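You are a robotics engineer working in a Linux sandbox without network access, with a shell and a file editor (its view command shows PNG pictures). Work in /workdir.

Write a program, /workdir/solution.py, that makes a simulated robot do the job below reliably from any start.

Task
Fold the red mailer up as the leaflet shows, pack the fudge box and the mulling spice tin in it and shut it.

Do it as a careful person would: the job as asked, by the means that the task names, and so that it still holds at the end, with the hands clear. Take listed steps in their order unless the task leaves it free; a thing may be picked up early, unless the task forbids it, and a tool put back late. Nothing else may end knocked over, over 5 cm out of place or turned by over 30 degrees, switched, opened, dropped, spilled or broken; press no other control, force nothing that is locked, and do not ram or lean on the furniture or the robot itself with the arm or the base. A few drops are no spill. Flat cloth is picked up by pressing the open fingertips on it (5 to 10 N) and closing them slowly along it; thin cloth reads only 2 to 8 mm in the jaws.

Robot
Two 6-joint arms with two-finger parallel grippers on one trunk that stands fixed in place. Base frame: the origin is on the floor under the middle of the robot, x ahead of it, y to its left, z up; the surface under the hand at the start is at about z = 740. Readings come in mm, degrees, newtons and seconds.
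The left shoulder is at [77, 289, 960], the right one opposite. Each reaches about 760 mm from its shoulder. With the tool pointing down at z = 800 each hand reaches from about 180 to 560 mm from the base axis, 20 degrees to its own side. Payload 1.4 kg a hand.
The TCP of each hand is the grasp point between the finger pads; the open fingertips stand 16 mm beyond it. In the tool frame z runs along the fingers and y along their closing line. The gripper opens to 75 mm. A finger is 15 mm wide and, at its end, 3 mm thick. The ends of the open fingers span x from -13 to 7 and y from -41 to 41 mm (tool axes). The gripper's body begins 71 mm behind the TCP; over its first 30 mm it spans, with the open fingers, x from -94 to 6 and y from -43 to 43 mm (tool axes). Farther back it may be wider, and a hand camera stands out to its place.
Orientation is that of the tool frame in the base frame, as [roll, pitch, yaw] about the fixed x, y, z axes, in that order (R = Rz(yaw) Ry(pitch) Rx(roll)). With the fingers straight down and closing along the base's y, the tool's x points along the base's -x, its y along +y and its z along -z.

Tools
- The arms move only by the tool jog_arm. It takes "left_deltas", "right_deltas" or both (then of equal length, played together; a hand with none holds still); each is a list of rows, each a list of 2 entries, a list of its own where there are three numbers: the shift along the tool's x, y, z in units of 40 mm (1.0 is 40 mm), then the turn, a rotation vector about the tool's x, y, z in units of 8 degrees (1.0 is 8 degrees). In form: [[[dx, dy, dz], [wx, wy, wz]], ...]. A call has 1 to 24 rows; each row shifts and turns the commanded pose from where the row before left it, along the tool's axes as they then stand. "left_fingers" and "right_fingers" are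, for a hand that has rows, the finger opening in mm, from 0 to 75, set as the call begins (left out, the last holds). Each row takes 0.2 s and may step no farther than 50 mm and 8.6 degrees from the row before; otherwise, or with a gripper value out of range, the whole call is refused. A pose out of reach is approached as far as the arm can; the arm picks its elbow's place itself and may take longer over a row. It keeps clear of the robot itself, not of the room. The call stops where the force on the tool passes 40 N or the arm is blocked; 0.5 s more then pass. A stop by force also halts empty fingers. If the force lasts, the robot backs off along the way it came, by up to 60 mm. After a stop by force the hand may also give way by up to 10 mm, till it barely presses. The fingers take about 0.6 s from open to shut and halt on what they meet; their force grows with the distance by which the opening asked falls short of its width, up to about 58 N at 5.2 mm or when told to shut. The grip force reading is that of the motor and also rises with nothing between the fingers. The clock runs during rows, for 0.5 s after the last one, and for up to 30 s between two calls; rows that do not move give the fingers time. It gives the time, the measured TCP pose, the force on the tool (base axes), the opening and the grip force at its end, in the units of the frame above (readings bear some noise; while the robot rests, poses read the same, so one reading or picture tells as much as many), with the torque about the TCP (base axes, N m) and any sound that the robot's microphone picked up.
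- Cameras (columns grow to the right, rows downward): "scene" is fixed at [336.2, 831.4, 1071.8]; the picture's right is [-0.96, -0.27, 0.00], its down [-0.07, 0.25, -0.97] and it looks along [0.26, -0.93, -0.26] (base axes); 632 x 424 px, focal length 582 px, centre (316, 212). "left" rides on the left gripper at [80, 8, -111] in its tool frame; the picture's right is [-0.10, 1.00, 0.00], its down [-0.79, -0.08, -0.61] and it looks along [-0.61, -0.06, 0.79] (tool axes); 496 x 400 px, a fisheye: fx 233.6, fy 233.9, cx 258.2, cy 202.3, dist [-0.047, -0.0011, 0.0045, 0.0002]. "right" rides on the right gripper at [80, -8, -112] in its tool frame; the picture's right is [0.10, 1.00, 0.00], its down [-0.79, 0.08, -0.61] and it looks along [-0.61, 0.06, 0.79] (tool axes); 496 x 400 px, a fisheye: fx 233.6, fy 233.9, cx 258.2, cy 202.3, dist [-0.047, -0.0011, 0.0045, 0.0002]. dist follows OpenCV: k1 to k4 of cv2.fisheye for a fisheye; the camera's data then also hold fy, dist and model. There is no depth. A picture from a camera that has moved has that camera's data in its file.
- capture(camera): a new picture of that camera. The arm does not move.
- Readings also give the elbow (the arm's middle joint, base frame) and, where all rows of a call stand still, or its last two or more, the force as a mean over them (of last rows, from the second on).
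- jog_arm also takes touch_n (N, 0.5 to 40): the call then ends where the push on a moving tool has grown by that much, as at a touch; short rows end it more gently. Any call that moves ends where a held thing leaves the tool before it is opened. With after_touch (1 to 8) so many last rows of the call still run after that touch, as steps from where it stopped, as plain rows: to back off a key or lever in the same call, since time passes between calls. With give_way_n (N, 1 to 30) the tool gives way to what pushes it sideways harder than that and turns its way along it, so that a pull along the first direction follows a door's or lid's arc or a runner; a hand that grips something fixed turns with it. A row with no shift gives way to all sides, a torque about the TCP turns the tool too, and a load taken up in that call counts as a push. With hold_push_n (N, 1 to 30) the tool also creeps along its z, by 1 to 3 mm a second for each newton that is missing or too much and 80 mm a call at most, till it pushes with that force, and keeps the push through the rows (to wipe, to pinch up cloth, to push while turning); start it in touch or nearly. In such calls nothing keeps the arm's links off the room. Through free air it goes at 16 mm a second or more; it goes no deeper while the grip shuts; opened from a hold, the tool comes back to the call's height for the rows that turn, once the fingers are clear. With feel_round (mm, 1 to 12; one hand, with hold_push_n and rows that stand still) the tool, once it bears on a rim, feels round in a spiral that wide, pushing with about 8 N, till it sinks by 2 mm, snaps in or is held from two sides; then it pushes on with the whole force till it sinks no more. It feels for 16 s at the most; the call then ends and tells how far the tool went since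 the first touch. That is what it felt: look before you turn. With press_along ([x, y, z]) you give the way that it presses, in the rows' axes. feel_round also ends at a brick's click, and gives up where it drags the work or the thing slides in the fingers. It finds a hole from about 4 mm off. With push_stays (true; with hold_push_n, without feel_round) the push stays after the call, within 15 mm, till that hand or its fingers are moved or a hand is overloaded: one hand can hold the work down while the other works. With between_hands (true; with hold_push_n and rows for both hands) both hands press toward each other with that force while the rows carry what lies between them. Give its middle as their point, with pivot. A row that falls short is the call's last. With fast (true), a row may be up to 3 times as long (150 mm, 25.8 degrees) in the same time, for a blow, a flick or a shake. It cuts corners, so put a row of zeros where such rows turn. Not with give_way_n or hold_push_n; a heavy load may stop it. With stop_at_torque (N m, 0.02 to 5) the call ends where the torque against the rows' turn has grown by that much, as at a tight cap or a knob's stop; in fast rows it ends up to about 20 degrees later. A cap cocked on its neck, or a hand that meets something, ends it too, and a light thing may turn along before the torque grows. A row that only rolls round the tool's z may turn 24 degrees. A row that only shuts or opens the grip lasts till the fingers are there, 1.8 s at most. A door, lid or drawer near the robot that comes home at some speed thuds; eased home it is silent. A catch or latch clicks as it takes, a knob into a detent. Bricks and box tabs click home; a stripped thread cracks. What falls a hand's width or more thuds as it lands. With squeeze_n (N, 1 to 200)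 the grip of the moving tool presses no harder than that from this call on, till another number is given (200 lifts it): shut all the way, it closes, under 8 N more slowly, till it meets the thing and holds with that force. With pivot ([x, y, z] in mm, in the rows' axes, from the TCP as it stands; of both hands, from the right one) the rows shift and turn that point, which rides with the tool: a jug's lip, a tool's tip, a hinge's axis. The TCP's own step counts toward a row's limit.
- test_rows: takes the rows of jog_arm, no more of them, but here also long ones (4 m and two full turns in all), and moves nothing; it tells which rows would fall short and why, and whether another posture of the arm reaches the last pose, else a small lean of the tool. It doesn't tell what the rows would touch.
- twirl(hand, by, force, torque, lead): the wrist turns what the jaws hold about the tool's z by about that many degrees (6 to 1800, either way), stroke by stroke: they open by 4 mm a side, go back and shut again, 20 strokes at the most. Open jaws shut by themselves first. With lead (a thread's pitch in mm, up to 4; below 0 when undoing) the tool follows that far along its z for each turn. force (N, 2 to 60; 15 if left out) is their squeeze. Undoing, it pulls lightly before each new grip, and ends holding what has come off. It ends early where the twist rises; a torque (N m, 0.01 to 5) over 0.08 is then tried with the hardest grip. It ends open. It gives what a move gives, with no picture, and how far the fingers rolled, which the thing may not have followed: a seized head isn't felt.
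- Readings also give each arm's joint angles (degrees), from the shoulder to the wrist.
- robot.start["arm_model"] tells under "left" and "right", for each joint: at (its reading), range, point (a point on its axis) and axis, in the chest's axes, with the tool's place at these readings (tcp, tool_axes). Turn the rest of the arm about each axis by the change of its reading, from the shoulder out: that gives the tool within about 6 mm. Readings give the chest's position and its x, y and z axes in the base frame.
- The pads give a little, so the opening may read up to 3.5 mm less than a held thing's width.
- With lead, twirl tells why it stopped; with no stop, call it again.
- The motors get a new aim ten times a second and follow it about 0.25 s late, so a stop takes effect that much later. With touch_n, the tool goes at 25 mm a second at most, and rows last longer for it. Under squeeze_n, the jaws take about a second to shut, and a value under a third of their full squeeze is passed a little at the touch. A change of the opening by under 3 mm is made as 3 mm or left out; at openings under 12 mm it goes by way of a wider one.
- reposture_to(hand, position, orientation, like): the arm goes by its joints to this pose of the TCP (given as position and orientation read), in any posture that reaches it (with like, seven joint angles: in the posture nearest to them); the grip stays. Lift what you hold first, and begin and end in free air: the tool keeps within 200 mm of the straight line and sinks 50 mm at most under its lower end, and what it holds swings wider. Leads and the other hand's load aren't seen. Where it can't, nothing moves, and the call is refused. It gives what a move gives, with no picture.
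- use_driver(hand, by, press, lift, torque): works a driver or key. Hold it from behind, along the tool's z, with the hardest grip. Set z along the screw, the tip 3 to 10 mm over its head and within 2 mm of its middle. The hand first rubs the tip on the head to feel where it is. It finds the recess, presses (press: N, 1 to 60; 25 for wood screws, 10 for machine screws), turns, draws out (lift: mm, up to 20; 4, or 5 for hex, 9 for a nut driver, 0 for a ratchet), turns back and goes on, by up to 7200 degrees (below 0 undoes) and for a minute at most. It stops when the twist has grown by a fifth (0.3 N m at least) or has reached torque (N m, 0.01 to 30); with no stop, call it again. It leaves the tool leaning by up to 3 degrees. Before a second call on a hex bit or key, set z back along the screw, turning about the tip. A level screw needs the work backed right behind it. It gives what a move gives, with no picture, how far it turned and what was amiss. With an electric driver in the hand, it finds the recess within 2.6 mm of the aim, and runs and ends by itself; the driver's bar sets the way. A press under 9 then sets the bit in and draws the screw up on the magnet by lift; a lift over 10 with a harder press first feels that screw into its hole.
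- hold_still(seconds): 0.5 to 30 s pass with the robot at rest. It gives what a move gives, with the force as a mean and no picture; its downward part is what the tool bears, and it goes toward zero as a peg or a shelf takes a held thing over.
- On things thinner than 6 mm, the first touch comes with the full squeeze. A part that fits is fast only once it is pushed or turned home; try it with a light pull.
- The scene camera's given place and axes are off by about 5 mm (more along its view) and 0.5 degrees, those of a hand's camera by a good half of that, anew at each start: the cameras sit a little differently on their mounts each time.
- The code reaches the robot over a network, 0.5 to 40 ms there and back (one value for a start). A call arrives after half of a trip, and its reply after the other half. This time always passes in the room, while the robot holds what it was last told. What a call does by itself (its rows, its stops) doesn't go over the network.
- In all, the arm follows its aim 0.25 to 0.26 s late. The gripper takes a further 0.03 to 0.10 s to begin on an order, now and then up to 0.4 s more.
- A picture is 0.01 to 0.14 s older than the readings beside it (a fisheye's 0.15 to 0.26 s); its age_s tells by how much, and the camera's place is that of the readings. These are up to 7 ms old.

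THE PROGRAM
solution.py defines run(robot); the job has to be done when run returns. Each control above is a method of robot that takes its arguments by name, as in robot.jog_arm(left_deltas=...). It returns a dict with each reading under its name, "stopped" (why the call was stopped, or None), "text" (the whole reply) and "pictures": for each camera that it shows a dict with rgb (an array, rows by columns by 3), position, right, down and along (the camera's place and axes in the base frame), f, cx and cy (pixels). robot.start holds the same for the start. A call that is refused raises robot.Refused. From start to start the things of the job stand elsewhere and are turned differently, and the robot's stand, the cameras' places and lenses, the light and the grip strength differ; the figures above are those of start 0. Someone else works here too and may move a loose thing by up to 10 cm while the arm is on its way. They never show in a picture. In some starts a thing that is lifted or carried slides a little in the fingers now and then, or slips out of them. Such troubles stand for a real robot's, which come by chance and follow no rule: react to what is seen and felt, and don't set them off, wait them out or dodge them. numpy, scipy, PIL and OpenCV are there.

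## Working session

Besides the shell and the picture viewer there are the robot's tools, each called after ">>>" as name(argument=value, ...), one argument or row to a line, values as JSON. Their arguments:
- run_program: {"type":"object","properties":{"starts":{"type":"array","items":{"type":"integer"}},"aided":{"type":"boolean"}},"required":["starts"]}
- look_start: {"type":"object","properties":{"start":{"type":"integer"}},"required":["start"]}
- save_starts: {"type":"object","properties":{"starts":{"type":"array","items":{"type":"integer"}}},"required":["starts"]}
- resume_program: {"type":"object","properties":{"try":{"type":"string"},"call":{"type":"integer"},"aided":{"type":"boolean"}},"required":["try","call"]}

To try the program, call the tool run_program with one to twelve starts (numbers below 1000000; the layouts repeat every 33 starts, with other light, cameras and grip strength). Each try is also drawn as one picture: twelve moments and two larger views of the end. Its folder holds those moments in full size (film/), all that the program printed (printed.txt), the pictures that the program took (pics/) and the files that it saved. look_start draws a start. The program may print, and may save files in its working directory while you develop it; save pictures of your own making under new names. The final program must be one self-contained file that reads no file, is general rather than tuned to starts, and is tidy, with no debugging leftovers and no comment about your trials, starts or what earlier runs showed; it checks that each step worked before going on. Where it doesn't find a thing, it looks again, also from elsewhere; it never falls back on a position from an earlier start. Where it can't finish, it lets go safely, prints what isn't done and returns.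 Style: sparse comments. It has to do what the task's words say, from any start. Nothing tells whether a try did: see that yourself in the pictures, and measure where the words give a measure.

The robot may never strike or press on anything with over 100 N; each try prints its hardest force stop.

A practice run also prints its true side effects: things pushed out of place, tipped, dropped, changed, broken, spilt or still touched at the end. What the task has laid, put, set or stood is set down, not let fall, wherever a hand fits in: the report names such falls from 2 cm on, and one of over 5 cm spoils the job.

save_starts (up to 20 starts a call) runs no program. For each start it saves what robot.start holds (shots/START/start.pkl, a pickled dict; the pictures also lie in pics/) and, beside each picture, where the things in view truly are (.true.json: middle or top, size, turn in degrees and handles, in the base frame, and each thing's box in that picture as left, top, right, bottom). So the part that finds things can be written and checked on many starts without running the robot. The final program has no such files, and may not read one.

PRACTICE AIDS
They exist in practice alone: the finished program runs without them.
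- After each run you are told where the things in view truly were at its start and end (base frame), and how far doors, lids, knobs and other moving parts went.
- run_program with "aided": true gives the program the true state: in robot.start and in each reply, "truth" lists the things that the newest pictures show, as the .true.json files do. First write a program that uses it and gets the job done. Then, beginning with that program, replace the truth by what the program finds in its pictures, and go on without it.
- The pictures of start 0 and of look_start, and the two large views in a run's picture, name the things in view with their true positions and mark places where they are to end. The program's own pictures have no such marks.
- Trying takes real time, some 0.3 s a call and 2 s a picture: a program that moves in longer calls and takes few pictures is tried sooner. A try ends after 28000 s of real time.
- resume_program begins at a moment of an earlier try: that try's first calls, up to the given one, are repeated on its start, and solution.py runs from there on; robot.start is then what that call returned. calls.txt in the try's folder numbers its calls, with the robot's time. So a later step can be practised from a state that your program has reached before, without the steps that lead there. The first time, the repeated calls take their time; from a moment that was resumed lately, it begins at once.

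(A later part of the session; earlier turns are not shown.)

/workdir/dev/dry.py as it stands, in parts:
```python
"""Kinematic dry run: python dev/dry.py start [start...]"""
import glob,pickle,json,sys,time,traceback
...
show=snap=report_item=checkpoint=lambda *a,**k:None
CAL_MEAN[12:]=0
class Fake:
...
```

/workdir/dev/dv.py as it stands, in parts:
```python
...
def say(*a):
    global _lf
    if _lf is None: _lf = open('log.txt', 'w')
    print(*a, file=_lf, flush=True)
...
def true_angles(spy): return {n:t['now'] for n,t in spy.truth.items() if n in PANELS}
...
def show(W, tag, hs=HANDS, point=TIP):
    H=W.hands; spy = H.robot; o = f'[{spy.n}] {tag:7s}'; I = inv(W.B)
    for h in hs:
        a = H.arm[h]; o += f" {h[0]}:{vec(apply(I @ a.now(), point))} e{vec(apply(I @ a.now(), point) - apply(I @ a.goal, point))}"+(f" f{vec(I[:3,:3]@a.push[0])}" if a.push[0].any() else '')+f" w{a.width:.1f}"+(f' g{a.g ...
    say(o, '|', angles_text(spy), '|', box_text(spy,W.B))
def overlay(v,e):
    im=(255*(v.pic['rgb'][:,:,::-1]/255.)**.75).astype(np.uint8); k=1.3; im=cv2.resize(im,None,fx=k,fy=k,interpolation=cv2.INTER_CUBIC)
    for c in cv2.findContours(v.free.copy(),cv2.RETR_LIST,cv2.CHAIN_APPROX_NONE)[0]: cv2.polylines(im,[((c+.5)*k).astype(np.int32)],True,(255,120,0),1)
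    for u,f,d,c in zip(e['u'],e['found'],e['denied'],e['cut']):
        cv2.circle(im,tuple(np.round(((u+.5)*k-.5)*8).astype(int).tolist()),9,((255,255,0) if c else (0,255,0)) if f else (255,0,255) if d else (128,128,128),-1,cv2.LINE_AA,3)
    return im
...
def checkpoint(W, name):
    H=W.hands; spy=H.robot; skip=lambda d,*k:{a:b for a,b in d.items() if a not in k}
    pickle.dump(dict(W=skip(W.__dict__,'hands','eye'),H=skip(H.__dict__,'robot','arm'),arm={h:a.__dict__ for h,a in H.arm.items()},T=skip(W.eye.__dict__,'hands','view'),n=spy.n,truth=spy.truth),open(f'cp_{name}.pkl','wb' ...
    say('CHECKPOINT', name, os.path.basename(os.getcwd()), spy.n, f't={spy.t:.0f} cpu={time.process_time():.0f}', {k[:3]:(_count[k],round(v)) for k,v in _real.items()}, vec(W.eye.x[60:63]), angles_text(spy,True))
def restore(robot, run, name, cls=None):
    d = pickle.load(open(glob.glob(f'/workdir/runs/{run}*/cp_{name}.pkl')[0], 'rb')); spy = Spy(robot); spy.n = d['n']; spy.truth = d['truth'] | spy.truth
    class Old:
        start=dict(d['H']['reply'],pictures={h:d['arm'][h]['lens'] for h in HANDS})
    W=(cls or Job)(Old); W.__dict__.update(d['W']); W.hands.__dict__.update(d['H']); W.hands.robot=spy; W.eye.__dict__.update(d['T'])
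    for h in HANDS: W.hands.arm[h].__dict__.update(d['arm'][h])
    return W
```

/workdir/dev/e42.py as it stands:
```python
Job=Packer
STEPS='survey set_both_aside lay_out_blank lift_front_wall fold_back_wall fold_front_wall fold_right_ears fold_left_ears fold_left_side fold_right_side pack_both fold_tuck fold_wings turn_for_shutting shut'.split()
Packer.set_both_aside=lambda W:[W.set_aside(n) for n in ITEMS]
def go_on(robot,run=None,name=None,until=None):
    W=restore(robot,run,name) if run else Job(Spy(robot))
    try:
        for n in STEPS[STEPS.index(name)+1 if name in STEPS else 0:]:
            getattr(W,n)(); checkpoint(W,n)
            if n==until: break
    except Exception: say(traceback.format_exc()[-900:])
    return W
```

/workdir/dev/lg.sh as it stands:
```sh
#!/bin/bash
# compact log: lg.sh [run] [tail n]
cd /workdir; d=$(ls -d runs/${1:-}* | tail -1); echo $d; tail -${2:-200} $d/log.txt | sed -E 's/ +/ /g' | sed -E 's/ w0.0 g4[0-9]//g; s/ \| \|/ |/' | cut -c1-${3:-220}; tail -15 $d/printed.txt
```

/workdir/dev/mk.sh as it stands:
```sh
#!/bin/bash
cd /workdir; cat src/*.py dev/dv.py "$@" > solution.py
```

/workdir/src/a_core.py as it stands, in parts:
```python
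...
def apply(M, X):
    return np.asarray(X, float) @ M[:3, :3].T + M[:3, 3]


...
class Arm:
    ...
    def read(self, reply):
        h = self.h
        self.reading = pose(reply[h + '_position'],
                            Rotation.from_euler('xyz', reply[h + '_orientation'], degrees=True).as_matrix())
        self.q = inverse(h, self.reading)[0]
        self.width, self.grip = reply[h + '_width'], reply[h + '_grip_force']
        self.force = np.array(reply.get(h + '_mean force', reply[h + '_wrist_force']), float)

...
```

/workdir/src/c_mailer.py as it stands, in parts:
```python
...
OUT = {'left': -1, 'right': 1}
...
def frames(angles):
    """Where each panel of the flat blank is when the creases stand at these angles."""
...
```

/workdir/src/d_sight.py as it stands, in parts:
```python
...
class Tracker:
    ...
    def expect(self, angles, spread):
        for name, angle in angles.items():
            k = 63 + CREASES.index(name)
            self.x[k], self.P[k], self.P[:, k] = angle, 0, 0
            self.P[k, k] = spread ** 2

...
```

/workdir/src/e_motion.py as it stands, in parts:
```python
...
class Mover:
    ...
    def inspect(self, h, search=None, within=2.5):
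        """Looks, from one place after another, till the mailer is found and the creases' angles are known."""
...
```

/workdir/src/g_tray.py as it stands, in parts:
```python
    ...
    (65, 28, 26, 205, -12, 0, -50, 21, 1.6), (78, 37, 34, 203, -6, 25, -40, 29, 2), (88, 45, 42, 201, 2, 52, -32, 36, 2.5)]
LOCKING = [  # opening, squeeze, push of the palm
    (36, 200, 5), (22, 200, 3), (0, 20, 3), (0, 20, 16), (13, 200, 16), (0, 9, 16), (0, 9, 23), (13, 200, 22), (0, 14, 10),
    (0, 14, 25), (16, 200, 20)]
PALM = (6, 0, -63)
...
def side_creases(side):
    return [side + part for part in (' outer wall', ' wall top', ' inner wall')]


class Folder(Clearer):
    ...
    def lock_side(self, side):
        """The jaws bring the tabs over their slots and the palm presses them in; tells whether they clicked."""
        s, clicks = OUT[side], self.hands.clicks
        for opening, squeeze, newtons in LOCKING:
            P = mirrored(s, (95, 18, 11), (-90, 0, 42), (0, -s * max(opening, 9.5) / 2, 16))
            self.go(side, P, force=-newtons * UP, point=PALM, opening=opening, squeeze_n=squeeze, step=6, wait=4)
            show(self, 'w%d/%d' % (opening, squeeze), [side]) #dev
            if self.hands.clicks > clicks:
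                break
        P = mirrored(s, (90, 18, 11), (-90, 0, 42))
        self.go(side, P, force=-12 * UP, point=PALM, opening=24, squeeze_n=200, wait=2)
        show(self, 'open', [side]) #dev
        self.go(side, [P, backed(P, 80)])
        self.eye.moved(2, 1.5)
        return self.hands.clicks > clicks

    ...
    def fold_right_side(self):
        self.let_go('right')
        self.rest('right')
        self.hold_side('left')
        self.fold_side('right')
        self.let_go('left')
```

```bash
cd /workdir; for r in 048 049 050; do grep -E "s[0-9]{2} |z[0-9]{2}|w[0-9]+ |click|close|press|open|palm" runs/$r*/log.txt | sed -E 's/ +/ /g' | cut -c1-170 | tail -22; echo; done; sed -n 28,64p dev/sides.py
```

```text
[205] s15 r:[204.9 -11.4 32.3] e[3.9 2.6 0.6] f[-0.3 0. 0.7] w0.0 g44 | B=80.9 F=88.1 lbe=-4.0 lo=0.8 lt=1.3 L=-0.9 rbe=85.7 rfe=93.6 ri=6.6 ro=11.0 rt=7.3 | [-0.1 0. 0. 
[206] s30 r:[185.2 -13.1 64. ] e[ 0.3 0.9 -0.9] f[-0.7 -0. 0.7] w0.0 g44 | B=80.9 F=88.2 lbe=-4.0 lo=0.8 lt=1.3 L=-0.9? rbe=85.7 rfe=93.6 ri=8.3 ro=26.7 rt=9.4 | [-0.1 -0
[207] s48 r:[146.4 -14.3 95.2] e[-1.9 -0.3 -0.3] f[-1.3 -0. 0.2] w0.0 g44 | B=80.9 F=88.2 lbe=-4.0 lo=0.8 lt=1.3 L=-0.9? rbe=85.7 rfe=93.6 ri=6.6 ro=55.0 rt=7.6 | [-0.1 -
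[208] s65 r:[102. -13.9 103.3] e[-0.2 -1.9 -0.5] f[-1.4 0. -0.8] w0.0 g45 | B=80.7 F=88.2 lbe=-4.0 lo=0.8 lt=1.3 L=-0.9? rbe=87.7 rfe=93.6 ri=5.4 ro=82.0 rt=6.3 | [-0.1 0
[209] s78 r:[76.4 -9.3 90.4] e[ 5.4 -3.3 -2.5] f[-1. -0. -1.7] w24.8 g0 | B=80.6 F=88.2 lbe=-4.0? lo=0.8 lt=1.3 L=-0.9 rbe=91.0 rfe=93.6 ri=12.3 ro=90.5 rt=28.2 | [-0.1 0
[210] s88 r:[53.5 -2.2 74.5] e[ 0.2 -4.2 -1.7] f[-0.2 0. -2.5] w52.1 g1 | B=81.0 F=88.2 lbe=-4.0? lo=0.8 lt=1.3 L=-0.9 rbe=91.0 rfe=93.6 ri=31.0 ro=90.4 rt=57.7 | [-0.2 -
[211] z38 r:[94.7 9.1 40.2] e[-0.3 1.1 2.2] f[ 0. 0. -2.] w49.1 g0 | B=81.7 F=88.2 lbe=-4.0? lo=0.8 lt=1.3 L=-0.9 rbe=92.9 rfe=93.6 ri=39.2 ro=90.5 rt=71.4 | [-0.1 0.1 0.
[212] z28 r:[94.3 9.8 27.3] e[-0.7 -2.2 -0.7] f[ 0. 0. -2.5] w46.2 g0 | B=82.3 F=88.2 lbe=-4.0? lo=0.8 lt=1.3 L=-0.9 rbe=92.4 rfe=93.6 ri=54.7 ro=89.6 rt=79.3 | [-0.2 0.1
[213] z19 r:[94.1 10.8 17.2] e[-0.9 -3.2 -1.8] f[ 0. 0. -2.] w40.5 g0 | B=82.5 F=88.2 lbe=-4.0? lo=0.8 lt=1.3 L=-0.9 rbe=89.2 rfe=91.6 ri=69.0 ro=88.4 rt=80.1 | [-0.3 0.1
[214] z11 r:[94.7 9.3 11.3] e[-0.3 -4.7 0.3] f[ 0. 0. -4.] w35.9 g2 | B=82.7 F=88.2 lbe=-4.0 lo=0.8 lt=1.3 L=-0.9? rbe=91.8 rfe=91.3 ri=74.4 ro=89.7 rt=80.4 | [-0.3 0.1 0
CHECKPOINT palm 048_start2 214
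[215] press r:[93.2 10.5 11.9] e[-1.8 -3.5 0.9] f[ 0. 0. -12.] w35.9 g1 | B=83.0 F=88.2 lbe=-4.0 lo=0.8 lt=1.3 L=-0.9? rbe=92.7 rfe=91.3 ri=71.0 ro=90.2 rt=83.5 | [-0.2 0
[216] w26 r:[94.3 11.3 11.3] e[-0.7 -2.7 0.3] f[ 0. 0. -12.] w26.2 g4 | B=83.5 F=88.3 lbe=-4.0 lo=0.8 lt=1.3 L=-0.9? rbe=92.4 rfe=93.5 ri=78.0 ro=90.3 rt=86.0 | [-0.1 0.1
[217] w17 r:[92.3 10.7 12.3] e[-2.7 -3.3 1.3] f[ 0. 0. -12.] w19.7 g26 | B=83.2 F=88.3 lbe=-4.0 lo=0.8 lt=1.3 L=-0.9? rbe=89.6 rfe=92.0 ri=92.1 ro=89.9 rt=77.1 | [-0.3 0.
[218] w9 r:[92.8 10.7 13.2] e[-2.2 -3.3 2.2] f[ 0. 0. -12.] w10.0 g23 | B=83.1 F=88.7 lbe=-4.0 lo=0.8 lt=1.3 L=-0.9? rbe=90.3 rfe=90.8 ri=110.0 ro=90.4 rt=68.7 | [-0.3 0.

 ! 227 ['heard: click, click']

[283] s15 l:[-202.8 -13.7 31.6] e[-1.8 0.3 -0.1] f[0.3 0. 0.7] w0.0 g39 | B=88.1 F=89.6 lbe=82.3? lfe=90.0 li=5.7 lo=13.0 lt=6.4 rbe=89.8 rfe=89.8 ri=100.9 ro=90.3 rt=79.
[284] s30 l:[-184.8 -13. 65. ] e[0.1 1. 0. ] f[0.7 0. 0.7] w0.0 g39 | B=88.1 F=89.6 lbe=82.3? lfe=90.0 li=8.3 lo=27.5 lt=9.4 rbe=89.8 rfe=89.8 ri=100.9 ro=90.3 rt=79.5 | 
[285] s48 l:[-145.8 -14.1 97.6] e[ 2.5 -0.1 2.1] f[1.3 0. 0.2] w0.0 g39 | B=88.1? F=89.6 lbe=82.3? lfe=90.0 li=6.9 lo=55.9 lt=7.8 rbe=89.8 rfe=89.8 ri=100.9 ro=90.3 rt=79
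[286] s65 l:[-99.9 -14. 103.6] e[ 2.4 -2. -0.2] f[ 1.4 0. -0.8] w0.0 g39 | B=88.1? F=89.6 lbe=88.8 lfe=90.0 li=5.4 lo=83.4 lt=6.3 rbe=89.8 rfe=89.8 ri=100.9 ro=90.3 rt=79
[287] s78 l:[-72.9 -11.5 90.2] e[-1.8 -5.5 -2.7] f[ 1. 0. -1.7] w24.8 g0 | B=88.1? F=89.6 lbe=90.1 lfe=90.0 li=12.5 lo=90.4 lt=33.7 rbe=89.8 rfe=89.8 ri=100.9 ro=90.3 rt=
[288] s88 l:[-53.3 -5.3 69.9] e[ 0.1 -7.3 -6.3] f[ 0.2 0. -2.5] w52.1 g0 | B=88.1? F=89.6 lbe=89.8 lfe=90.0 li=9.4 lo=90.3 lt=82.1 rbe=89.8 rfe=89.8 ri=100.9 ro=90.3 rt=7
[289] z38 l:[-94.5 3.3 35.4] e[ 0.5 -4.7 -2.6] f[ 0. 0. -2.] w49.1 g0 | B=88.1? F=89.6 lbe=90.0 lfe=90.0 li=13.1 lo=90.4 lt=99.4 rbe=89.8 rfe=89.8 ri=100.9 ro=90.3 rt=79.
[290] z28 l:[-94.8 6.1 24.3] e[ 0.2 -5.9 -3.7] f[ 0. 0. -2.5] w47.2 g0 | B=88.1 F=89.6 lbe=89.9 lfe=89.9 li=34.7 lo=90.4 lt=99.2 rbe=89.8 rfe=89.8 ri=100.9 ro=90.3 rt=79.
[291] z19 l:[-93.8 8.8 15. ] e[ 1.2 -5.2 -4. ] f[ 0. 0. -2.] w40.2 g0 | B=88.1 F=89.6 lbe=89.9 lfe=89.9 li=49.0 lo=90.3 lt=99.2 rbe=89.8 rfe=89.8 ri=100.9 ro=90.3 rt=79.5
[292] z11 l:[-96.1 7.5 9.6] e[-1.1 -6.5 -1.4] f[ 0. 0. -4.] w36.7 g1 | B=88.1 F=89.6 lbe=89.4 lfe=89.5 li=58.4 lo=89.1 lt=98.0 rbe=89.8 rfe=89.8 ri=100.9 ro=90.3 rt=79.5 
CHECKPOINT palm 050_start2 292
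[293] w22 l:[-94.2 9.1 9.7] e[ 0.8 -7.9 -1.3] f[ 0. 0. -4.] w23.5 g18 | B=88.1 F=89.6 lbe=89.5 lfe=90.0 li=81.0 lo=89.4 lt=84.8 rbe=89.8 rfe=89.8 ri=100.8 ro=90.3 rt=79.5
[294] w7 l:[-95.1 9.6 10.8] e[-0.1 -7.4 -0.2] f[ 0. 0. -4.] w8.9 g25 | B=87.6 F=89.6 lbe=89.5 lfe=89.5 li=107.3 lo=89.9 lt=72.9 rbe=89.8 rfe=89.8 ri=100.8 ro=90.3 rt=79.5
[295] w7 l:[-92.6 9.5 11.4] e[ 2.4 -7.5 0.4] f[ 0. 0. -16.] w8.9 g24 | B=87.6 F=89.6 lbe=89.5 lfe=89.5 li=106.4 lo=89.8 lt=73.8 rbe=89.8 rfe=89.8 ri=100.8 ro=90.3 rt=79.5
 ! 296 ['heard: click, click']
[296] w13 l:[-90.6 8.7 9.7] e[ 4.4 -8.3 -1.3] f[ 0. 0. -16.] w12.7 g0 | B=88.6 F=89.6 lbe=89.5 lfe=89.5 li=89.3 lo=89.6 lt=90.0 rbe=89.8 rfe=89.8 ri=100.8 ro=90.3 rt=79.5
[297] w22 l:[-90.8 8.3 9.1] e[ 4.2 -8.7 -1.9] f[ 0. 0. -16.] w21.9 g1 | B=88.8 F=89.6 lbe=89.5 lfe=89.5 li=89.3 lo=89.6 lt=90.1 rbe=89.8 rfe=89.8 ri=100.8 ro=90.3 rt=79.5

    for t in (15,40,65,85,105,125,142,peak):
        P,f=at(t); W.go(side,P,force=f,step=12); show(H,'e%d'%t,W.B,[side])
    H.insist(side,W.B[:3,:3]@unit(f),most=6); show(H,'insist',W.B); snap(H,'scene',which)
    P=at(peak-8)[0]; W.go(side,[P,raised(P,25),raised(P,60)],step=15); show(H,'done',W.B)
def fold_side(W,side):
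    H=W.hands; s=OUT[side]; o=OTHER[side]; G=W.at(o)
    edge=pose([-s*93.3,0,0]); tip=lambda a:edge@pose(R=rot('y',-s*a))@inv(edge)@G
    W.reach(side,mirrored(s,(255,-14,25),(-90,-60,9)),0)
    W.go(o,[tip(a) for a in (3,5,7)],force=-4*UP,step=8,spin=3); show(H,'tilted',W.B)
    W.go(side,[mirrored(s,(235,-14,12),(-90,-60,9)),mirrored(s,(203,-14,12),(-90,-60,9))],step=20)
    W.go(o,[tip(a) for a in (5,3,0)],force=-4*UP,step=8,spin=3); W.go(o,G,force=-9*UP); show(H,"under",W.B); sync(W); snap(H,'scene','under')
    for (a,b,c),r,y,w,ori,F in (((15,3,3),42,-14,0,(-90,-62,9),.7),((30,8,8),42,-14,0,(-90,-65,10),1),((48,17,16),42,-14,0,(-90,-60,13),1.3),((65,28,26),42,-12,0,(-90,-50,21),1.6),((78,37,34),40,-6,25,(-90,-40,29),2),((88,45,42),38,2,52,(-90,-32,36),2.5)):
        M=frames({side+' outer wall':a,side+' wall top':b,side+' inner wall':c})[side+' inner wall']
        pt=(0,s*(w/2+1.5*(w>0)),16); P=put(apply(M,(s*(163.1+r),y,-2)),mirrored(s,(0,0,0),ori)[:3,:3],pt)
        W.go(side,P,force=F*M[:3,2],point=pt,opening=w,step=12,wait=2); show(H,'s%d'%a,W.B,[side],pt)
    for y,z,w,tx,F in ((8,38,50,-22,2),(12,28,46,-12,2.5),(14,19,40,-4,2),(14,11,36,0,4)):
        pt=(0,-s*w/2,16); P=mirrored(s,(95,y,z),(-90,tx,42),pt); W.go(side,P,force=-F*UP,point=pt,opening=w,step=6,wait=3); show(H,'z%d'%z,W.B,[side],pt)
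    checkpoint(H,'palm',B=W.B)
    for w,F in ((22,4),(7,4),(7,16),(13,16),(22,16)):
        pt=(0,-s*max(w,9.5)/2,16); P=mirrored(s,(95,17,11),(-90,0,42),pt); W.go(side,P,force=-F*UP,point=pt,opening=w,wait=4); show(H,'w%d'%w,W.B,[side],pt)
    W.go(side,W.at(side),force=0*UP); W.go(side,W.at(side)@pose([0,0,-75])); show(H,'away',W.B)
def take_side(W,h):
    H=W.hands; P=mirrored(OUT[h],(90,0,30),(-90,0,35))
    W.reach(h,P@pose([0,0,-60]),34); W.go(h,P,step=15); H.settle(h); H.grip(h,0,wait=7,squeeze_n=30); W.go(h,P,force=-6*UP); show(H,'took',W.B,[h])
def right_back_wall(W,side):
    H=W.hands; s=OUT[side]; o=(-86,-63,3); at=lambda x,t,off:mirrored(s,on_panel('back wall',t,(x,56.5+26,-off))[0],o)
    t=W.angles['back wall']
    W.reach(side,at(150,t-14,14),0); W.go(side,at(80,t-14,14)); W.go(side,at(80,94,5),force=[0,-4,0],step=8); show(H,'upright',W.B,[side])
    W.go(side,[at(80,70,14),at(160,70,14)]); show(H,'off',W.B,[side])
def take_ears(W,side):
    H=W.hands; s=OUT[side]; at=lambda y,z:mirrored(s,(90,y,z),(-90,0,38))
    W.reach(side,at(0,75),30)
    for y0,z0 in ((24,32),(11,30)):
        W.go(side,at(y0,z0),step=15); H.settle(side); H.grip(side,0,wait=8,squeeze_n=7); show(H,'nipped',W.B,[side])
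        W.go(side,at(10,15),force=-8*UP,step=4); show(H,'down',W.B,[side])
        if y0>20: W.go(side,W.at(side),force=0*UP,opening=24,squeeze_n=200); show(H,'let',W.B,[side])
    H.grip(side,0,wait=6,squeeze_n=45); show(H,'clamped',W.B,[side])
```

```bash
cd /workdir; python - <<'E'
p='src/g_tray.py'; s=open(p).read()
a=s.index("LOCKING = ["); b=s.index("PALM = ")
s=s[:a]+'''LOCKING = [  # opening, push of the palm
    (36, 4), (22, 3), (7, 3), (7, 16), (13, 16), (18, 2), (7, 2), (7, 22), (13, 22), (16, 22)]
'''+s[b:]
s=s.replace("for opening, squeeze, newtons in LOCKING:","for opening, newtons in LOCKING:")
s=s.replace("opening=opening, squeeze_n=squeeze, step=6, wait=4)","opening=opening, step=6, wait=4)")
s=s.replace("show(self, 'w%d/%d' % (opening, squeeze), [side]) #dev","show(self, 'w%d' % opening, [side]) #dev")
s=s.replace("point=PALM, opening=24, squeeze_n=200, wait=2)","point=PALM, opening=24, wait=2)")
open(p,'w').write(s)
E
cat > dev/r.py <<'E'
def run(robot):
    W=restore(robot,'071','left_curled'); side='left'; names=side_creases(side)
    try:
        say('click',W.lock_side(side))
        W.eye.expect({**dict.fromkeys(names, 90), side + ' front ear': 90, side + ' back ear': 90}, 1.5)
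        W.eye.expect({'front wall': 88.5, 'back wall': 88.5}, 2); W.inspect(side); W.locked.add(side); checkpoint(W,'fold_left_side')
        for n in STEPS[STEPS.index('fold_left_side')+1:]: getattr(W,n)(); checkpoint(W,n)
    except Exception: say(traceback.format_exc()[-900:])
E
dev/mk.sh dev/e42.py dev/r.py
```

```text
(no output)
```

>>> resume_program(
  try="071_start2",
  call=242,
  aided=true,
)

```text
start 2: the program ran to its end; ended at 778 s after 204 calls; force stops 0; side effects: none; picture: runs/072_start2/film.png
truly, at the start (base frame, mm): red mailer middle [394.0, 55.0, 741.0], turned -88.0 degrees; fudge box middle [485.0, 322.0, 749.0], turned 28.0 degrees; red mailer inside top [398.0, 55.0, 743.0], turned -88.0 degrees; mulling spice tin middle [320.0, -296.0, 749.0], turned -126.0 degrees; red mailer right front ear middle [312.0, -63.0, 741.0], turned to -0.0 degrees (shut 90.0, open 0.0); red mailer right inner wall middle [402.0, -139.0, 741.0], turned to 0.0 degrees (shut 90.0, open 0.0); red mailer right wall top middle [401.0, -105.0, 741.0], turned to 0.0 degrees (shut 90.0, open 0.0); red mailer right outer wall middle [399.0, -70.0, 741.0], turned to -0.0 degrees (shut 90.0, open 0.0); red mailer front wall middle [306.0, 51.0, 741.0], turned to 0.0 degrees (shut 90.0, open 0.0); red mailer right back ear middle [485.0, -56.0, 741.0], turned to 0.0 degrees (shut 90.0, open 0.0); red mailer back wall middle [482.0, 59.0, 741.0], turned to -0.0 degrees (shut 90.0, open 0.0); red mailer right lid wing middle [573.0, -43.0, 741.0], turned to 0.0 degrees (shut 90.0, open 0.0); red mailer left front ear middle [303.0, 166.0, 741.0], turned to -0.0 degrees (shut 90.0, open 0.0); red mailer left outer wall middle [389.0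, 180.0, 741.0], turned to -0.0 degrees (shut 90.0, open 0.0); red mailer lid middle [568.0, 62.0, 741.0], turned to -0.0 degrees (shut 90.0, open 0.0); red mailer left inner wall middle [386.0, 249.0, 741.0], turned to 0.0 degrees (shut 90.0, open 0.0)
truly, at the end (base frame, mm): red mailer middle [404.0, -72.0, 741.0], turned -16.0 degrees; fudge box middle [407.0, -72.0, 752.0], turned -16.0 degrees; mulling spice tin middle [405.0, -75.0, 770.0], turned -15.0 degrees; red mailer tuck flap middle [389.0, -124.0, 860.0], turned to 69.7 degrees (shut 90.0, open 0.0); red mailer back wall middle [419.0, -18.0, 773.0], turned to 91.2 degrees (shut 90.0, open 0.0); red mailer lid middle [407.0, -60.0, 839.0], turned to 49.5 degrees (shut 90.0, open 0.0); red mailer left lid wing middle [326.0, -52.0, 822.0], turned to 94.6 degrees (shut 90.0, open 0.0); red mailer left wall top middle [317.0, -48.0, 805.0], turned to 77.9 degrees (shut 90.0, open 0.0); red mailer front wall middle [388.0, -126.0, 773.0], turned to 91.2 degrees (shut 90.0, open 0.0); red mailer left inner wall middle [321.0, -49.0, 775.0], turned to 101.3 degrees (shut 90.0, open 0.0); red mailer left outer wall middle [314.0, -47.0, 773.0], turned to 89.7 degrees (shut 90.0, open 0.0); mailer leaflet middle [806.0, -120.0, 873.0], turned -99.0 degrees
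truly, parts that move: red mailer right front ear turns from 90 (shut) to 0 (open) degrees: -0 at the start, -0.6 to 172 on the way, 89.5 at the end; red mailer right inner wall turns from 90 (shut) to 0 (open) degrees: 0 at the start, 0 to 106.9 on the way, 89.5 at the end; red mailer right wall top turns from 90 (shut) to 0 (open) degrees: 0 at the start, 0 to 92 on the way, 89.9 at the end; red mailer right outer wall turns from 90 (shut) to 0 (open) degrees: -0 at the start, -0 to 90.4 on the way, 89.6 at the end; red mailer front wall turns from 90 (shut) to 0 (open) degrees: 0 at the start, 0 to 91.6 on the way, 91.2 at the end; red mailer right back ear turns from 90 (shut) to 0 (open) degrees: 0 at the start, -40.3 to 172 on the way, 89.5 at the end; red mailer back wall turns from 90 (shut) to 0 (open) degrees: -0 at the start, -0 to 92.4 on the way, 91.2 at the end; red mailer right lid wing turns from 90 (shut) to 0 (open) degrees: 0 at the start, -0.1 to 172 on the way, 94.8 at the end
```

```bash
cd /workdir; dev/lg.sh "" 300 170
```

```text
runs/072_start2
[243] w36 l:[-79 13 10] e[-2 -5 -1] f[0 0 -4] w36.7 | B=89 F=91 lbe=90 lfe=90 li=56 lo=90 lt=98 L=-14? rbe=89 rfe=90 | [0.1 1.8 -0.8]
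[244] w22 l:[-85 14 12] e[-1 -4 1] f[0 0 -3] w22.7 g8 | li=84 lt=83 | [0.2 1.8 -0.8]
[245] w7 l:[-92 14 13] e[-2 -4 2] f[0 0 -3] w8.6 g38 | li=110 lt=70 | [0.6 1.9 -0.9]
[246] w7 l:[-90 16 13] e[0 -2 2] f[0 0 -16] w8.6 g38 | [0.6 1.9 -0.9]
[247] w13 l:[-88 16 13] e[0 -2 2] f[0 0 -16] w12.7 | [0.5 2.3 -1.0]
[248] w18 l:[-88 15 13] e[-2 -3 2] f[0 0 -2] w17.8 | [0.5 2.3 -1.0]
[249] w7 l:[-92 16 13] e[-2 -2 2] f[0 0 -2] w8.9 g26 | [0.6 2.2 -1.1]
[250] w7 l:[-91 15 12] e[-1 -3 1] f[0 0 -22] w8.6 g26 | [0.6 2.2 -1.1]
[251] w13 l:[-88 15 13] e[0 -3 2] f[0 0 -22] w12.7 | li=109 | [0.7 2.2 -1.1]
[252] w16 l:[-87 15 12] e[0 -3 1] f[0 0 -22] w15.7 | [0.7 2.2 -1.1]
[253] open l:[-84 17 14] e[6 -1 3] f[0 0 -12] w23.5 | [0.6 2.2 -1.1]
click False
[256] look l ok 255/7/282 s6 d[-3.6 3.5 3.3 0.3 0.6 -0.1] lt=90~2(70) li=90~2(109) | [2.1 -0.2 -0.4]
CHECKPOINT fold_left_side 072_start2 256 t=438 cpu=1 {'jog': (13, 83), 'cap': (1, 1)} [424 -2 -89] B=89 F=91 lbe=90 lfe=90 li=109 lo=90 lt=70 L=-14? rbe=89 rfe=90
[262] look l ok 270/4/288 s4 d[0.4 0.5 -0.7 0.0 0.1 0.0] lt=90~1(70) li=90~2(109) | [0.2 -0.7 -0.3]
[265] took l:[-90 -1 31] e[0 -1 1] w8.6 g39 | F=83 li=105 lt=75 | [1.4 -0.6 -0.2]
[268] look r ok 257/5/303 s6 d[-1.3 2.4 2.8 0.5 0.2 -0.4] F=91~1(83) lt=90~1(75) li=90~1(105) | [0.4 -0.4 0.4]
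[269] tipped l:[-94 -1 31] e[0 0 1] f[0 0 -4] w8.6 g39 r:[255 -10 29] e[-2 1 2] | [-2.9 -0.8 0.5] tilt7
[273] look r ok 177/22/263 s6 d[-0.4 -1.1 -0.2 -0.1 -0.1 0.0] F=91~1(83) lt=90~1(75) li=90~1(105) rt=1~2(4) ri=1~2(4) | [-0.6 -0.8 0.4] tilt1
[274] s15 r:[202 -13 30] e[1 1 -1] f[0 0 1] | ri=6 ro=13 rt=6 | [-0.8 -0.8 0.5] tilt1
[275] s30 r:[185 -13 63] e[0 1 -1] f[-1 0 1] | ri=7 ro=27 rt=8 | [-0.9 -0.8 0.5] tilt1
[276] s48 r:[148 -14 95] e[-1 0 -1] f[-1 0 0] | ro=55 | [-1.0 -0.8 0.5] tilt1
[277] s65 r:[103 -13 102] e[1 -1 -2] f[-1 0 -1] | ri=5 ro=83 rt=6 | [-0.7 -0.8 0.5] tilt1
[278] s78 r:[78 -9 88] e[7 -3 -5] f[-1 0 -2] w24.8 | ri=12 ro=90 rt=32 | [-0.6 -0.5 0.6]
[279] s88 r:[56 -2 71] e[2 -4 -5] f[0 0 -2] w52.1 | ri=10 rt=79 | [-0.6 -0.5 0.6]
[280] z38 r:[97 12 39] e[2 2 1] f[0 0 -2] w48.9 | ri=22 rt=87 | [-0.7 -0.5 0.7]
[281] z28 r:[96 16 28] e[1 2 0] f[0 0 -2] w44.3 | ri=43 rt=91 | [-0.9 -0.4 0.8]
[282] z19 r:[97 18 18] e[2 1 -1] f[0 0 -2] w37.8 | ri=58 | [-1.0 -0.4 0.6]
CHECKPOINT right_curled 072_start2 282 t=479 cpu=2 {'jog': (36, 162), 'cap': (4, 3)} [424 -3 -89] B=89 F=84 lbe=90 lfe=90 li=105 lo=90 lt=75 L=-14? rbe=90 rfe=90 ri=58 ro
[283] w36 r:[79 16 10] e[2 -2 -1] f[0 0 -4] w35.9 | ri=64 | [-1.2 -0.4 0.7]
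 ! 284 ['stopped in row 4 (right hand): the held thing left the tool; the commanded '] [0 0 1] [0 -2 1]
[287] w22 r:[84 16 11] e[0 -2 0] f[0 0 -3] w20.8 g12 | ri=90 rt=79 | [-1.8 0.0 0.6]
[288] w7 r:[90 16 12] e[0 -2 1] f[0 0 -3] w8.6 g32 | ri=107 rt=73 | [-1.9 -0.4 0.6]
[289] w7 r:[89 17 13] e[-1 -1 2] f[0 0 -16] w8.6 g32 | [-1.8 -0.4 0.5]
 ! 290 ['heard: click, click']
[290] w13 r:[88 18 12] e[-1 0 1] f[0 0 -16] w12.7 | F=87 ri=90 rt=90 | [-1.8 -0.4 0.5]
[291] open r:[87 19 12] e[-3 1 1] f[0 0 -12] w23.5 | [-1.8 -0.4 0.5]
[293] look r ok 171/3/195 s1 d[0.6 -0.2 -1.3 0.0 -0.4 0.1] lt=90~1(75) li=90~1(105) | [-1.2 -1.0 0.1]
CHECKPOINT fold_right_side 072_start2 296 t=497 cpu=3 {'jog': (47, 201), 'cap': (5, 4), 'rep': (2, 4)} [425 -3 -89] B=88? F=87 lbe=90 lfe=90 li=104 lo=90 lt=75 L=-14? rbe
[300] item fudge [401 482 -179] e0.9 18 off[-4 0 1]
[302] picked l:[-484 -13 2] e[2 -1 -2] w40.8 g11 | [0.0 1.7 0.2]
[304] above l:[2 0 34] e[2 -2 -2] w40.8 g10 | [-0.1 1.7 0.2]
[306] down l:[-1 1 8] e[-1 -1 -1] w40.8 g10 | [-0.1 1.7 0.2]
[310] look l ok 168/0/185 s2 d[-1.6 -1.0 -0.1 0.0 -0.4 0.3] lt=90~1(76) li=90~1(104) | [-1.0 -0.4 -0.3]
[310] item fudge [425 -8 92] e0.4 18 off[2 0 0]
[313] item mulli [401 -483 -2] e1.2 18 off[2 3 -2]
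[316] picked r:[478 -43 1] e[0 -2 -3] w47.8 g17 | [-1.0 -0.4 -0.3]
[318] above r:[4 -5 52] e[0 -2 -1] w47.8 g18 | [-1.1 -0.3 -0.3]
[322] down r:[6 -6 25] e[1 -3 -3] w47.8 g17 | [-1.1 -0.4 -0.3]
[326] look r ok 170/3/185 s2 d[-0.8 0.9 0.1 -0.2 0.3 -0.4] lt=90~1(76) li=90~1(104) | [-1.9 -0.5 0.2]
[326] item mulli [418 -8 93] e1.5 18 off[3 -1 1]
CHECKPOINT pack_both 072_start2 327 t=559 cpu=5 {'jog': (74, 283), 'cap': (9, 7), 'rep': (2, 4)} [427 -5 -89] B=88? F=87? lbe=90 lfe=90 li=104 lo=90 lt=76 L=-14? rbe=90 r
[329] look l ok 229/5/239 s3 d[2.0 -0.1 -0.8 0.0 0.0 0.1] lt=90~1(76) li=90~1(104) | [-2.1 0.4 0.1]
[331] took l:[-40 -57 37] e[0 1 0] w2.7 g30 | [-2.1 0.7 0.0]
[333] held l:[-39 -50 38] e[1 6 1] f[0 0 -6] w2.7 g30 | F=89 | [-2.4 7.5 0.8]
[335] look r ok 139/0/236 s2 d[11.9 -1.8 -1.5 -0.2 -1.1 -0.2] lt=90~1(77) li=90~1(102) | [-2.6 0.8 -0.3]
[339] took r:[41 93 189] e[-1 0 -1] w2.4 g30 | li=102 lt=77 | [-2.6 0.5 -0.5]
[340] tuck r:[42 105 159] e[0 1 3] f[0 3 -2] w2.4 g30 | B=84 L=-29 T=112 | [-2.7 0.6 -0.4]
[341] back r:[41 48 189] e[-1 2 2] w2.4 g30 | B=90 L=-6 T=57 | [-2.7 -0.5 -0.7] tilt1
CHECKPOINT fold_tuck 072_start2 341 t=590 cpu=5 {'jog': (86, 382), 'cap': (11, 8), 'rep': (2, 4)} [409 0 -89] B=90 F=90 lbe=90 lfe=90 li=102 lo=90 lt=78 L=-6 rbe=90? rfe=
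[348] look l ok 330/4/378 s4 d[4.6 -2.8 0.3 0.1 -0.2 -0.4] B=88~0(91) L=1~1(-5) lt=90~1(78) li=90~1(102) | [0.8 -3.1 -0.1]
[350] w15 l:[-118 53 123] e[2 1 -2] f[0 -1 0] w11.9 | lw=13 | [0.8 -3.5 0.0]
[351] w35 l:[-116 38 125] e[-1 2 -1] f[1 -2 0] w28.6 | lw=28 | [0.9 -6.5 1.2]
[352] w55 l:[-106 24 125] e[0 -2 0] f[2 -1 0] w38.6 | lw=54 | [1.0 -7.3 1.4]
[353] w75 l:[-95 18 126] e[0 -1 0] f[3 -1 0] w44.6 | lw=75 | [0.9 -7.3 1.4]
[354] w95 l:[-77 17 126] e[3 -2 1] f[4 0 0] w44.6 | lw=103 | [1.3 -6.7 0.9]
[355] w115 l:[-60 19 126] e[5 -2 1] f[4 1 0] w44.6 | lw=125 | [1.4 -6.3 0.8]
[356] w135 l:[-49 28 127] e[5 -2 1] f[4 0 0] w34.6 | lw=143 | [1.8 -5.9 0.3]
[357] w150 l:[-45 36 126] e[3 -2 1] f[3 0 0] w25.7 | lw=154 | [1.8 -5.4 0.1]
[358] w165 l:[-44 45 126] e[1 -1 0] f[2 0 0] w14.9 | lw=167 T=58 | [1.8 -5.5 0.1]
[359] pinch l:[-43 54 125] e[2 0 0] f[2 0 0] w7.8 g36 | lw=172 | [1.7 -4.9 -0.1]
[366] look l ok 225/8/274 s5 d[0.5 -0.6 4.2 0.0 0.5 0.3] B=88~0(91) L=-2~1(-7) lt=90~1(78) li=90~1(101) lw=93~1(95) | [-1.1 -1.5 0.4]
[374] look l ok 212/5/227 s8 d[2.5 -5.9 -3.2 -0.9 -0.5 -0.2] B=88~0(91) L=-6~1(-11) lt=90~1(78) li=90~1(101) | [-3.1 -0.1 -0.5]
[376] took l:[-42 59 186] e[0 0 -2] w2.4 g30 | lw=95 L=-11 T=55 | [-3.1 -0.1 -0.5]
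[379] look r ok 304/4/321 s7 d[2.2 3.1 -1.7 0.1 -0.3 -0.6] B=89~0(91) L=-0~1(-5) T=53~1(56) lt=90~1(78) li=90~1(101) | [0.0 -1.8 0.0]
[381] w15 r:[120 52 122] e[0 0 -3] f[0 -1 0] w11.9 | L=-5 rw=12 | [0.0 -2.9 -0.3]
[382] w35 r:[117 37 123] e[2 1 -3] f[-1 -2 0] w28.6 | rw=29 | [-0.2 -5.6 -1.2]
[383] w55 r:[106 25 124] e[0 -1 -2] f[-2 -1 0] w38.6 | rw=57 | [-0.3 -6.3 -1.4]
[384] w75 r:[92 17 125] e[-3 -3 -1] f[-3 -1 0] w44.6 | rw=82 | [-0.2 -6.3 -1.4]
[385] w95 r:[76 16 126] e[-4 -3 0] f[-4 0 0] w44.6 | rw=109 | [-0.2 -6.2 -1.4]
[386] w115 r:[59 18 126] e[-6 -4 0] f[-4 1 0] w44.6 | rw=129 | [-0.1 -5.8 -1.2]
[387] w135 r:[48 25 128] e[-6 -5 2] f[-4 0 0] w34.8 | rw=145 | [-0.7 -5.6 -0.9]
[388] w150 r:[46 33 128] e[-2 -4 2] f[-3 0 0] w25.7 | rw=153 | [-0.6 -5.1 -0.8]
[389] w165 r:[44 43 127] e[-1 -4 2] f[-2 0 0] w14.9 | rw=166 | [-0.6 -5.4 -0.7]
[390] pinch r:[43 52 127] e[-2 -2 2] f[-2 0 0] w7.8 g42 | rw=172 | [-0.7 -4.7 -0.5]
[397] look r ok 255/6/292 s4 d[0.7 -0.6 3.7 0.2 0.5 0.0] B=89~0(91) L=-1~1(-5) lt=90~1(78) li=90~1(101) rw=93~1(95) | [-1.6 -0.9 0.1]
CHECKPOINT fold_wings 072_start2 400 t=702 cpu=14 {'jog': (140, 639), 'cap': (16, 12), 'rep': (2, 4)} [403 1 -90] B=91 F=89 lbe=90? lfe=90? li=101? lw=95 lo=90? lt=78 L=-
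[403] look l ok 231/16/261 s9 d[3.1 1.0 0.6 -0.2 -0.2 0.3] L=-7~1(-11) lt=90~1(78) li=90~1(101) | [-0.1 0.5 -0.1]
[405] took l:[-41 -57 36] e[-1 -1 -2] w2.4 g30 | [-0.5 -0.9 0.7]
[407] held l:[-42 -57 36] e[-2 0 -1] f[0 0 -6] w2.4 g29 | [-2.6 -2.1 -0.9]
CHECKPOINT turn_for_shutting 072_start2 410 t=724 cpu=15 {'jog': (149, 676), 'cap': (17, 13), 'rep': (2, 4)} [410 -60 -15] B=91 F=90 lbe=90 lfe=90 li=101 lw=95 lo=90 lt=7
[413] look l ok 142/0/149 s1 d[0.4 -1.0 -0.6 -0.6 0.3 -0.2] L=-7~1(-11) lt=90~1(78) li=90~1(101) | [-1.1 -0.7 0.2]
[415] look r ok 190/6/208 s1 d[-0.1 0.4 0.3 0.1 0.1 -0.1] L=-7~1(-11) lt=90~1(78) li=90~1(101) | [-0.6 -0.5 0.4]
[417] c-6/55 l:[-1 59 32] e[-1 1 -3] r:[-2 79 208] e[-1 1 2] w58.9 | [-0.6 -0.6 0.3]
[418] c10/66 l:[-1 59 32] e[-1 1 -3] f[0 0 1] r:[-2 36 189] e[-2 -2 -2] f[0 0 -1] w58.9 | L=7 T=71 | [-0.6 -0.8 0.2]
[419] c22/76 l:[0 58 34] e[0 0 -1] f[0 0 1] r:[-1 16 167] e[-1 1 -2] f[0 0 -2] w58.9 | L=18 T=84 | [-0.6 -0.9 0.2]
[420] c32/84 l:[0 59 35] e[0 1 0] f[0 0 1] r:[-1 3 148] e[-1 2 0] f[0 1 -2] w58.9 | L=28 T=92 | [-0.6 -0.8 0.2]
[421] c40/94 l:[1 59 35] e[1 1 0] f[0 -1 1] r:[2 -2 124] e[2 8 -2] f[1 2 -3] w51.6 | L=25 T=116 | [-0.1 -2.1 -0.1]
[422] c45/104 l:[1 57 37] e[1 -1 2] f[0 -2 1] r:[3 -3 120] e[3 12 3] f[1 2 -2] w44.8 | T=127 | [-0.1 -3.3 -0.2]
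[423] c45/104 l:[-4 57 35] e[-4 -1 0] f[0 -2 1] r:[3 -4 118] e[3 11 1] f[0 1 -2] w45.1 | L=27 | [0.0 -3.3 -0.2]
[424] c45/104 l:[6 56 38] e[6 -2 3] f[0 -2 1] r:[2 -6 119] e[2 8 1] f[0 0 -2] w44.8 | [0.6 -6.3 -0.2]
[425] c50/112 l:[-4 53 37] e[-4 -5 2] f[0 -2 1] r:[2 -11 112] e[2 6 3] f[0 0 -2] w40.2 | L=35 T=132 | [0.7 -8.1 -0.2]
[426] c50/112 l:[2 56 36] e[2 -2 1] f[0 -1 1] r:[2 -13 111] e[2 4 1] f[0 -1 -2] w40.2 | [0.1 -9.7 -0.1]
[427] c50/112 l:[-6 56 37] e[-6 -2 2] f[-1 0 1] r:[2 -15 111] e[2 2 1] f[0 -2 -2] w40.2 | L=38 | [0.1 -10.9 -0.1]
 ! 428 ['stopped in row 3 (right hand): the held thing left the tool; the commanded '] [0 0 -1] [1 1 2]
[431] c55/115 l:[2 57 34] e[2 -1 -1] f[0 -1 0] r:[1 -19 105] e[1 0 2] f[0 -1 -2] w37.8 g3 | L=44 T=134 | [-0.3 -12.8 0.0]
[432] c59/115 l:[-2 58 36] e[-2 0 1] f[0 0 1] r:[1 -22 100] e[1 0 3] f[0 -1 -2] w38.6 g3 | L=47 | [-0.4 -13.0 -0.1]
[433] c59/115 l:[3 56 38] e[3 -2 3] f[0 -1 0] r:[0 -22 98] e[0 0 1] f[0 -1 -3] w38.3 g3 | [-0.4 -13.0 -0.1]
[434] c63/114 l:[-4 58 35] e[-4 0 0] f[0 0 0] r:[1 -25 93] e[1 0 2] f[0 0 -3] w38.6 | L=54 | [-0.5 -12.9 -0.1]
[435] c67/112 l:[7 57 38] e[7 -1 3] f[0 -1 0] r:[1 -27 88] e[1 -1 2] f[0 0 -3] w40.2 g3 | L=57 | [-0.7 -13.0 0.1]
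[437] p76 r:[1 -44 80] e[1 1 -4] f[0 0 -3] w61.8 | L=72 T=79 | [-0.8 -12.3 0.0]
[438] p84 r:[0 -47 69] e[0 1 -4] f[0 0 -4] w61.8 | L=83 T=68 | [-0.8 -12.3 0.0]
[439] p90 r:[1 -47 68] e[1 2 2] f[0 0 -6] w61.8 | T=62 | [-0.8 -12.3 0.0]
[440] p90 r:[0 -46 67] e[0 3 1] f[0 0 -12] w62.1 | L=86 T=58 | [-0.8 -12.2 0.0]
[444] look r ok 205/29/252 s22 d[10.7 -5.5 -0.6 0.0 0.1 0.1] L=52~1(50) T=65~1(70) lt=90~1(78) li=90~1(101) lw=90~3(95) rw=90~3(95) | [-1.9 -0.9 0.0]
[446] look l ok 190/0/197 s6 d[-0.8 1.3 0.5 -0.1 -0.1 0.0] L=52~1(50) T=66~1(70) lt=90~1(78) li=90~1(101) lw=90~3(95) rw=90~3(95) | [-1.2 -1.2 0.0]
travel right lack 0 ends 0 -15
~~^^^^^^^^^^^^^^^^^^^^^^
 File "solution.py", line 1100, in reach
 self.travel(h, self.B @ P, opening)
 ~~~~~~~~~~~^^^^^^^^^^^^^^^^^^^^^^^^
 File "solution.py", line 1095, in travel
 if not self.hands.move(**{h: joint_way(h, [start, *best, goal], 38)}, step=45, spin=8.3, squeeze_n=200,
 ~~~~~~~~~~~~~~~^^^^^^^^^^^^^^^^^^^^^^^^^^^^^^^^^^^^^^^^^^^^^^^^^^^^^^^^^^^^^^^^^^^^^^^^^^^^^^^^^
 fingers={} if opening is None else {h: opening}):
 ^^^^^^^^^^^^^^^^^^^^^^^^^^^^^^^^^^^^^^^^^^^^^^^^
 File "solution.py", line 338, in move
 aims[h], heading[h] = self.aims_for(h, poses[h], pushes, point)
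 ~~~~~~~~~~~~~^^^^^^^^^^^^^^^^^^^^^^^^^^^^
 File "solution.py", line 364, in aims_for
 raise Trouble('a pose is out of the %s arm\'s reach' % h)
<run_path>.Trouble: a pose is out of the right arm's reach
```

```bash
cd /workdir; python - <<'E'
p='src/g_tray.py'; s=open(p).read()
a=s.index("LOCKING = ["); b=s.index("PALM = ")
s=s[:a]+'''LOCKING = [  # opening, push of the palm
    (36, 4), (22, 3), (9.3, 3), (9.3, 14), (13, 16), (8.8, 3), (8.8, 18), (13, 20), (8.2, 3), (8.2, 22), (13, 22), (16, 22)]
'''+s[b:]
s=s.replace("show(self, 'w%d' % opening, [side]) #dev","show(self, 'w%.1f ' % opening + tab_text(self, side), [side]) #dev")
open(p,'w').write(s)
p='dev/dv.py'; s=open(p).read()
s=s.replace("def overlay(v,e):","""def tab_text(W,side):
    t=true_angles(W.hands.robot); p=apply(frames(t)[side+' inner wall'],[OUT[side]*226.9,0,1.5]); return f"tab{abs(p[0]):.1f},{p[2]:.1f}"
def overlay(v,e):""")
open(p,'w').write(s)
p='dev/dry.py'; s=open(p).read()
s=s.replace("CAL_MEAN[12:]=0","CAL_MEAN[12:]=0; tab_text=lambda *a:''")
open(p,'w').write(s)
E
cat > dev/r.py <<'E'
def run(robot):
    W=restore(robot,'071','left_curled'); side='left'; names=side_creases(side)
    try:
        say('click',W.lock_side(side))
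        W.eye.expect({**dict.fromkeys(names, 90), side + ' front ear': 90, side + ' back ear': 90}, 1.5)
        W.eye.expect({'front wall': 88.5, 'back wall': 88.5}, 2); W.inspect(side); W.locked.add(side); checkpoint(W,'fold_left_side')
        W.fold_right_side(); checkpoint(W,'fold_right_side')
    except Exception: say(traceback.format_exc()[-900:])
E
dev/mk.sh dev/e42.py dev/r.py
```

```text
(no output)
```

>>> resume_program(
  try="071_start2",
  call=242,
  aided=true,
)

```text
start 2: the program ran to its end; ended at 504 s after 60 calls; force stops 0; side effects: none; picture: runs/073_start2/film.png
truly, at the start (base frame, mm): red mailer middle [394.0, 55.0, 741.0], turned -88.0 degrees; fudge box middle [485.0, 322.0, 749.0], turned 28.0 degrees; red mailer inside top [398.0, 55.0, 743.0], turned -88.0 degrees; mulling spice tin middle [320.0, -296.0, 749.0], turned -126.0 degrees; red mailer right front ear middle [312.0, -63.0, 741.0], turned to -0.0 degrees (shut 90.0, open 0.0); red mailer right inner wall middle [402.0, -139.0, 741.0], turned to 0.0 degrees (shut 90.0, open 0.0); red mailer right wall top middle [401.0, -105.0, 741.0], turned to 0.0 degrees (shut 90.0, open 0.0); red mailer right outer wall middle [399.0, -70.0, 741.0], turned to -0.0 degrees (shut 90.0, open 0.0); red mailer front wall middle [306.0, 51.0, 741.0], turned to 0.0 degrees (shut 90.0, open 0.0); red mailer right back ear middle [485.0, -56.0, 741.0], turned to 0.0 degrees (shut 90.0, open 0.0); red mailer back wall middle [482.0, 59.0, 741.0], turned to -0.0 degrees (shut 90.0, open 0.0); red mailer right lid wing middle [573.0, -43.0, 741.0], turned to 0.0 degrees (shut 90.0, open 0.0); red mailer left front ear middle [303.0, 166.0, 741.0], turned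 to -0.0 degrees (shut 90.0, open 0.0); red mailer left outer wall middle [389.0, 180.0, 741.0], turned to -0.0 degrees (shut 90.0, open 0.0); red mailer lid middle [568.0, 62.0, 741.0], turned to -0.0 degrees (shut 90.0, open 0.0); red mailer left inner wall middle [386.0, 249.0, 741.0], turned to 0.0 degrees (shut 90.0, open 0.0)
truly, at the end (base frame, mm): red mailer middle [425.0, 2.0, 741.0], turned -89.0 degrees; fudge box middle [405.0, 482.0, 749.0], turned 0.0 degrees; mulling spice tin middle [403.0, -480.0, 749.0], turned 180.0 degrees; red mailer left wall top middle [423.0, 92.0, 805.0], turned to 90.3 degrees (shut 90.0, open 0.0); red mailer left front ear middle [392.0, 91.0, 771.0], turned to 89.5 degrees (shut 90.0, open 0.0); red mailer left inner wall middle [423.0, 88.0, 773.0], turned to 89.0 degrees (shut 90.0, open 0.0); red mailer left outer wall middle [423.0, 96.0, 773.0], turned to 89.6 degrees (shut 90.0, open 0.0); red mailer front wall middle [369.0, 1.0, 773.0], turned to 90.6 degrees (shut 90.0, open 0.0); red mailer right wall top middle [428.0, -88.0, 805.0], turned to 83.0 degrees (shut 90.0, open 0.0); red mailer right front ear middle [397.0, -89.0, 771.0], turned to 89.5 degrees (shut 90.0, open 0.0); red mailer left lid wing middle [494.0, 109.0, 858.0], turned to 0.0 degrees (shut 90.0, open 0.0); red mailer right outer wall middle [428.0, -91.0, 773.0], turned to 89.6 degrees (shut 90.0, open 0.0); red mailer right inner wall middle [428.0, -84.0, 774.0], turned to 96.3 degrees (shut 90.0, open 0.0); red mailer back wall middle [482.0, 4.0, 773.0], turned to 89.3 degrees (shut 90.0, open 0.0); red mailer lid middle [496.0, 4.0, 858.0], turned to -13.9 degrees (shut 90.0, open 0.0); red mailer right back ear middle [459.0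, -87.0, 772.0], turned to 89.5 degrees (shut 90.0, open 0.0)
truly, parts that move: red mailer right front ear turns from 90 (shut) to 0 (open) degrees: -0 at the start, -0 to 90 on the way, 89.5 at the end; red mailer right inner wall turns from 90 (shut) to 0 (open) degrees: 0 at the start, 0 to 98.5 on the way, 96.3 at the end; red mailer right wall top turns from 90 (shut) to 0 (open) degrees: 0 at the start, 0 to 99.2 on the way, 83 at the end; red mailer right outer wall turns from 90 (shut) to 0 (open) degrees: -0 at the start, -0 to 90.4 on the way, 89.6 at the end; red mailer front wall turns from 90 (shut) to 0 (open) degrees: 0 at the start, 0 to 91.2 on the way, 90.6 at the end; red mailer right back ear turns from 90 (shut) to 0 (open) degrees: 0 at the start, 0 to 90.1 on the way, 89.5 at the end; red mailer back wall turns from 90 (shut) to 0 (open) degrees: -0 at the start, -0 to 89.3 on the way, 89.3 at the end; red mailer right lid wing turns from 90 (shut) to 0 (open) degrees: 0 at the start, -0.1 to 0 on the way, -0.1 at the end
```

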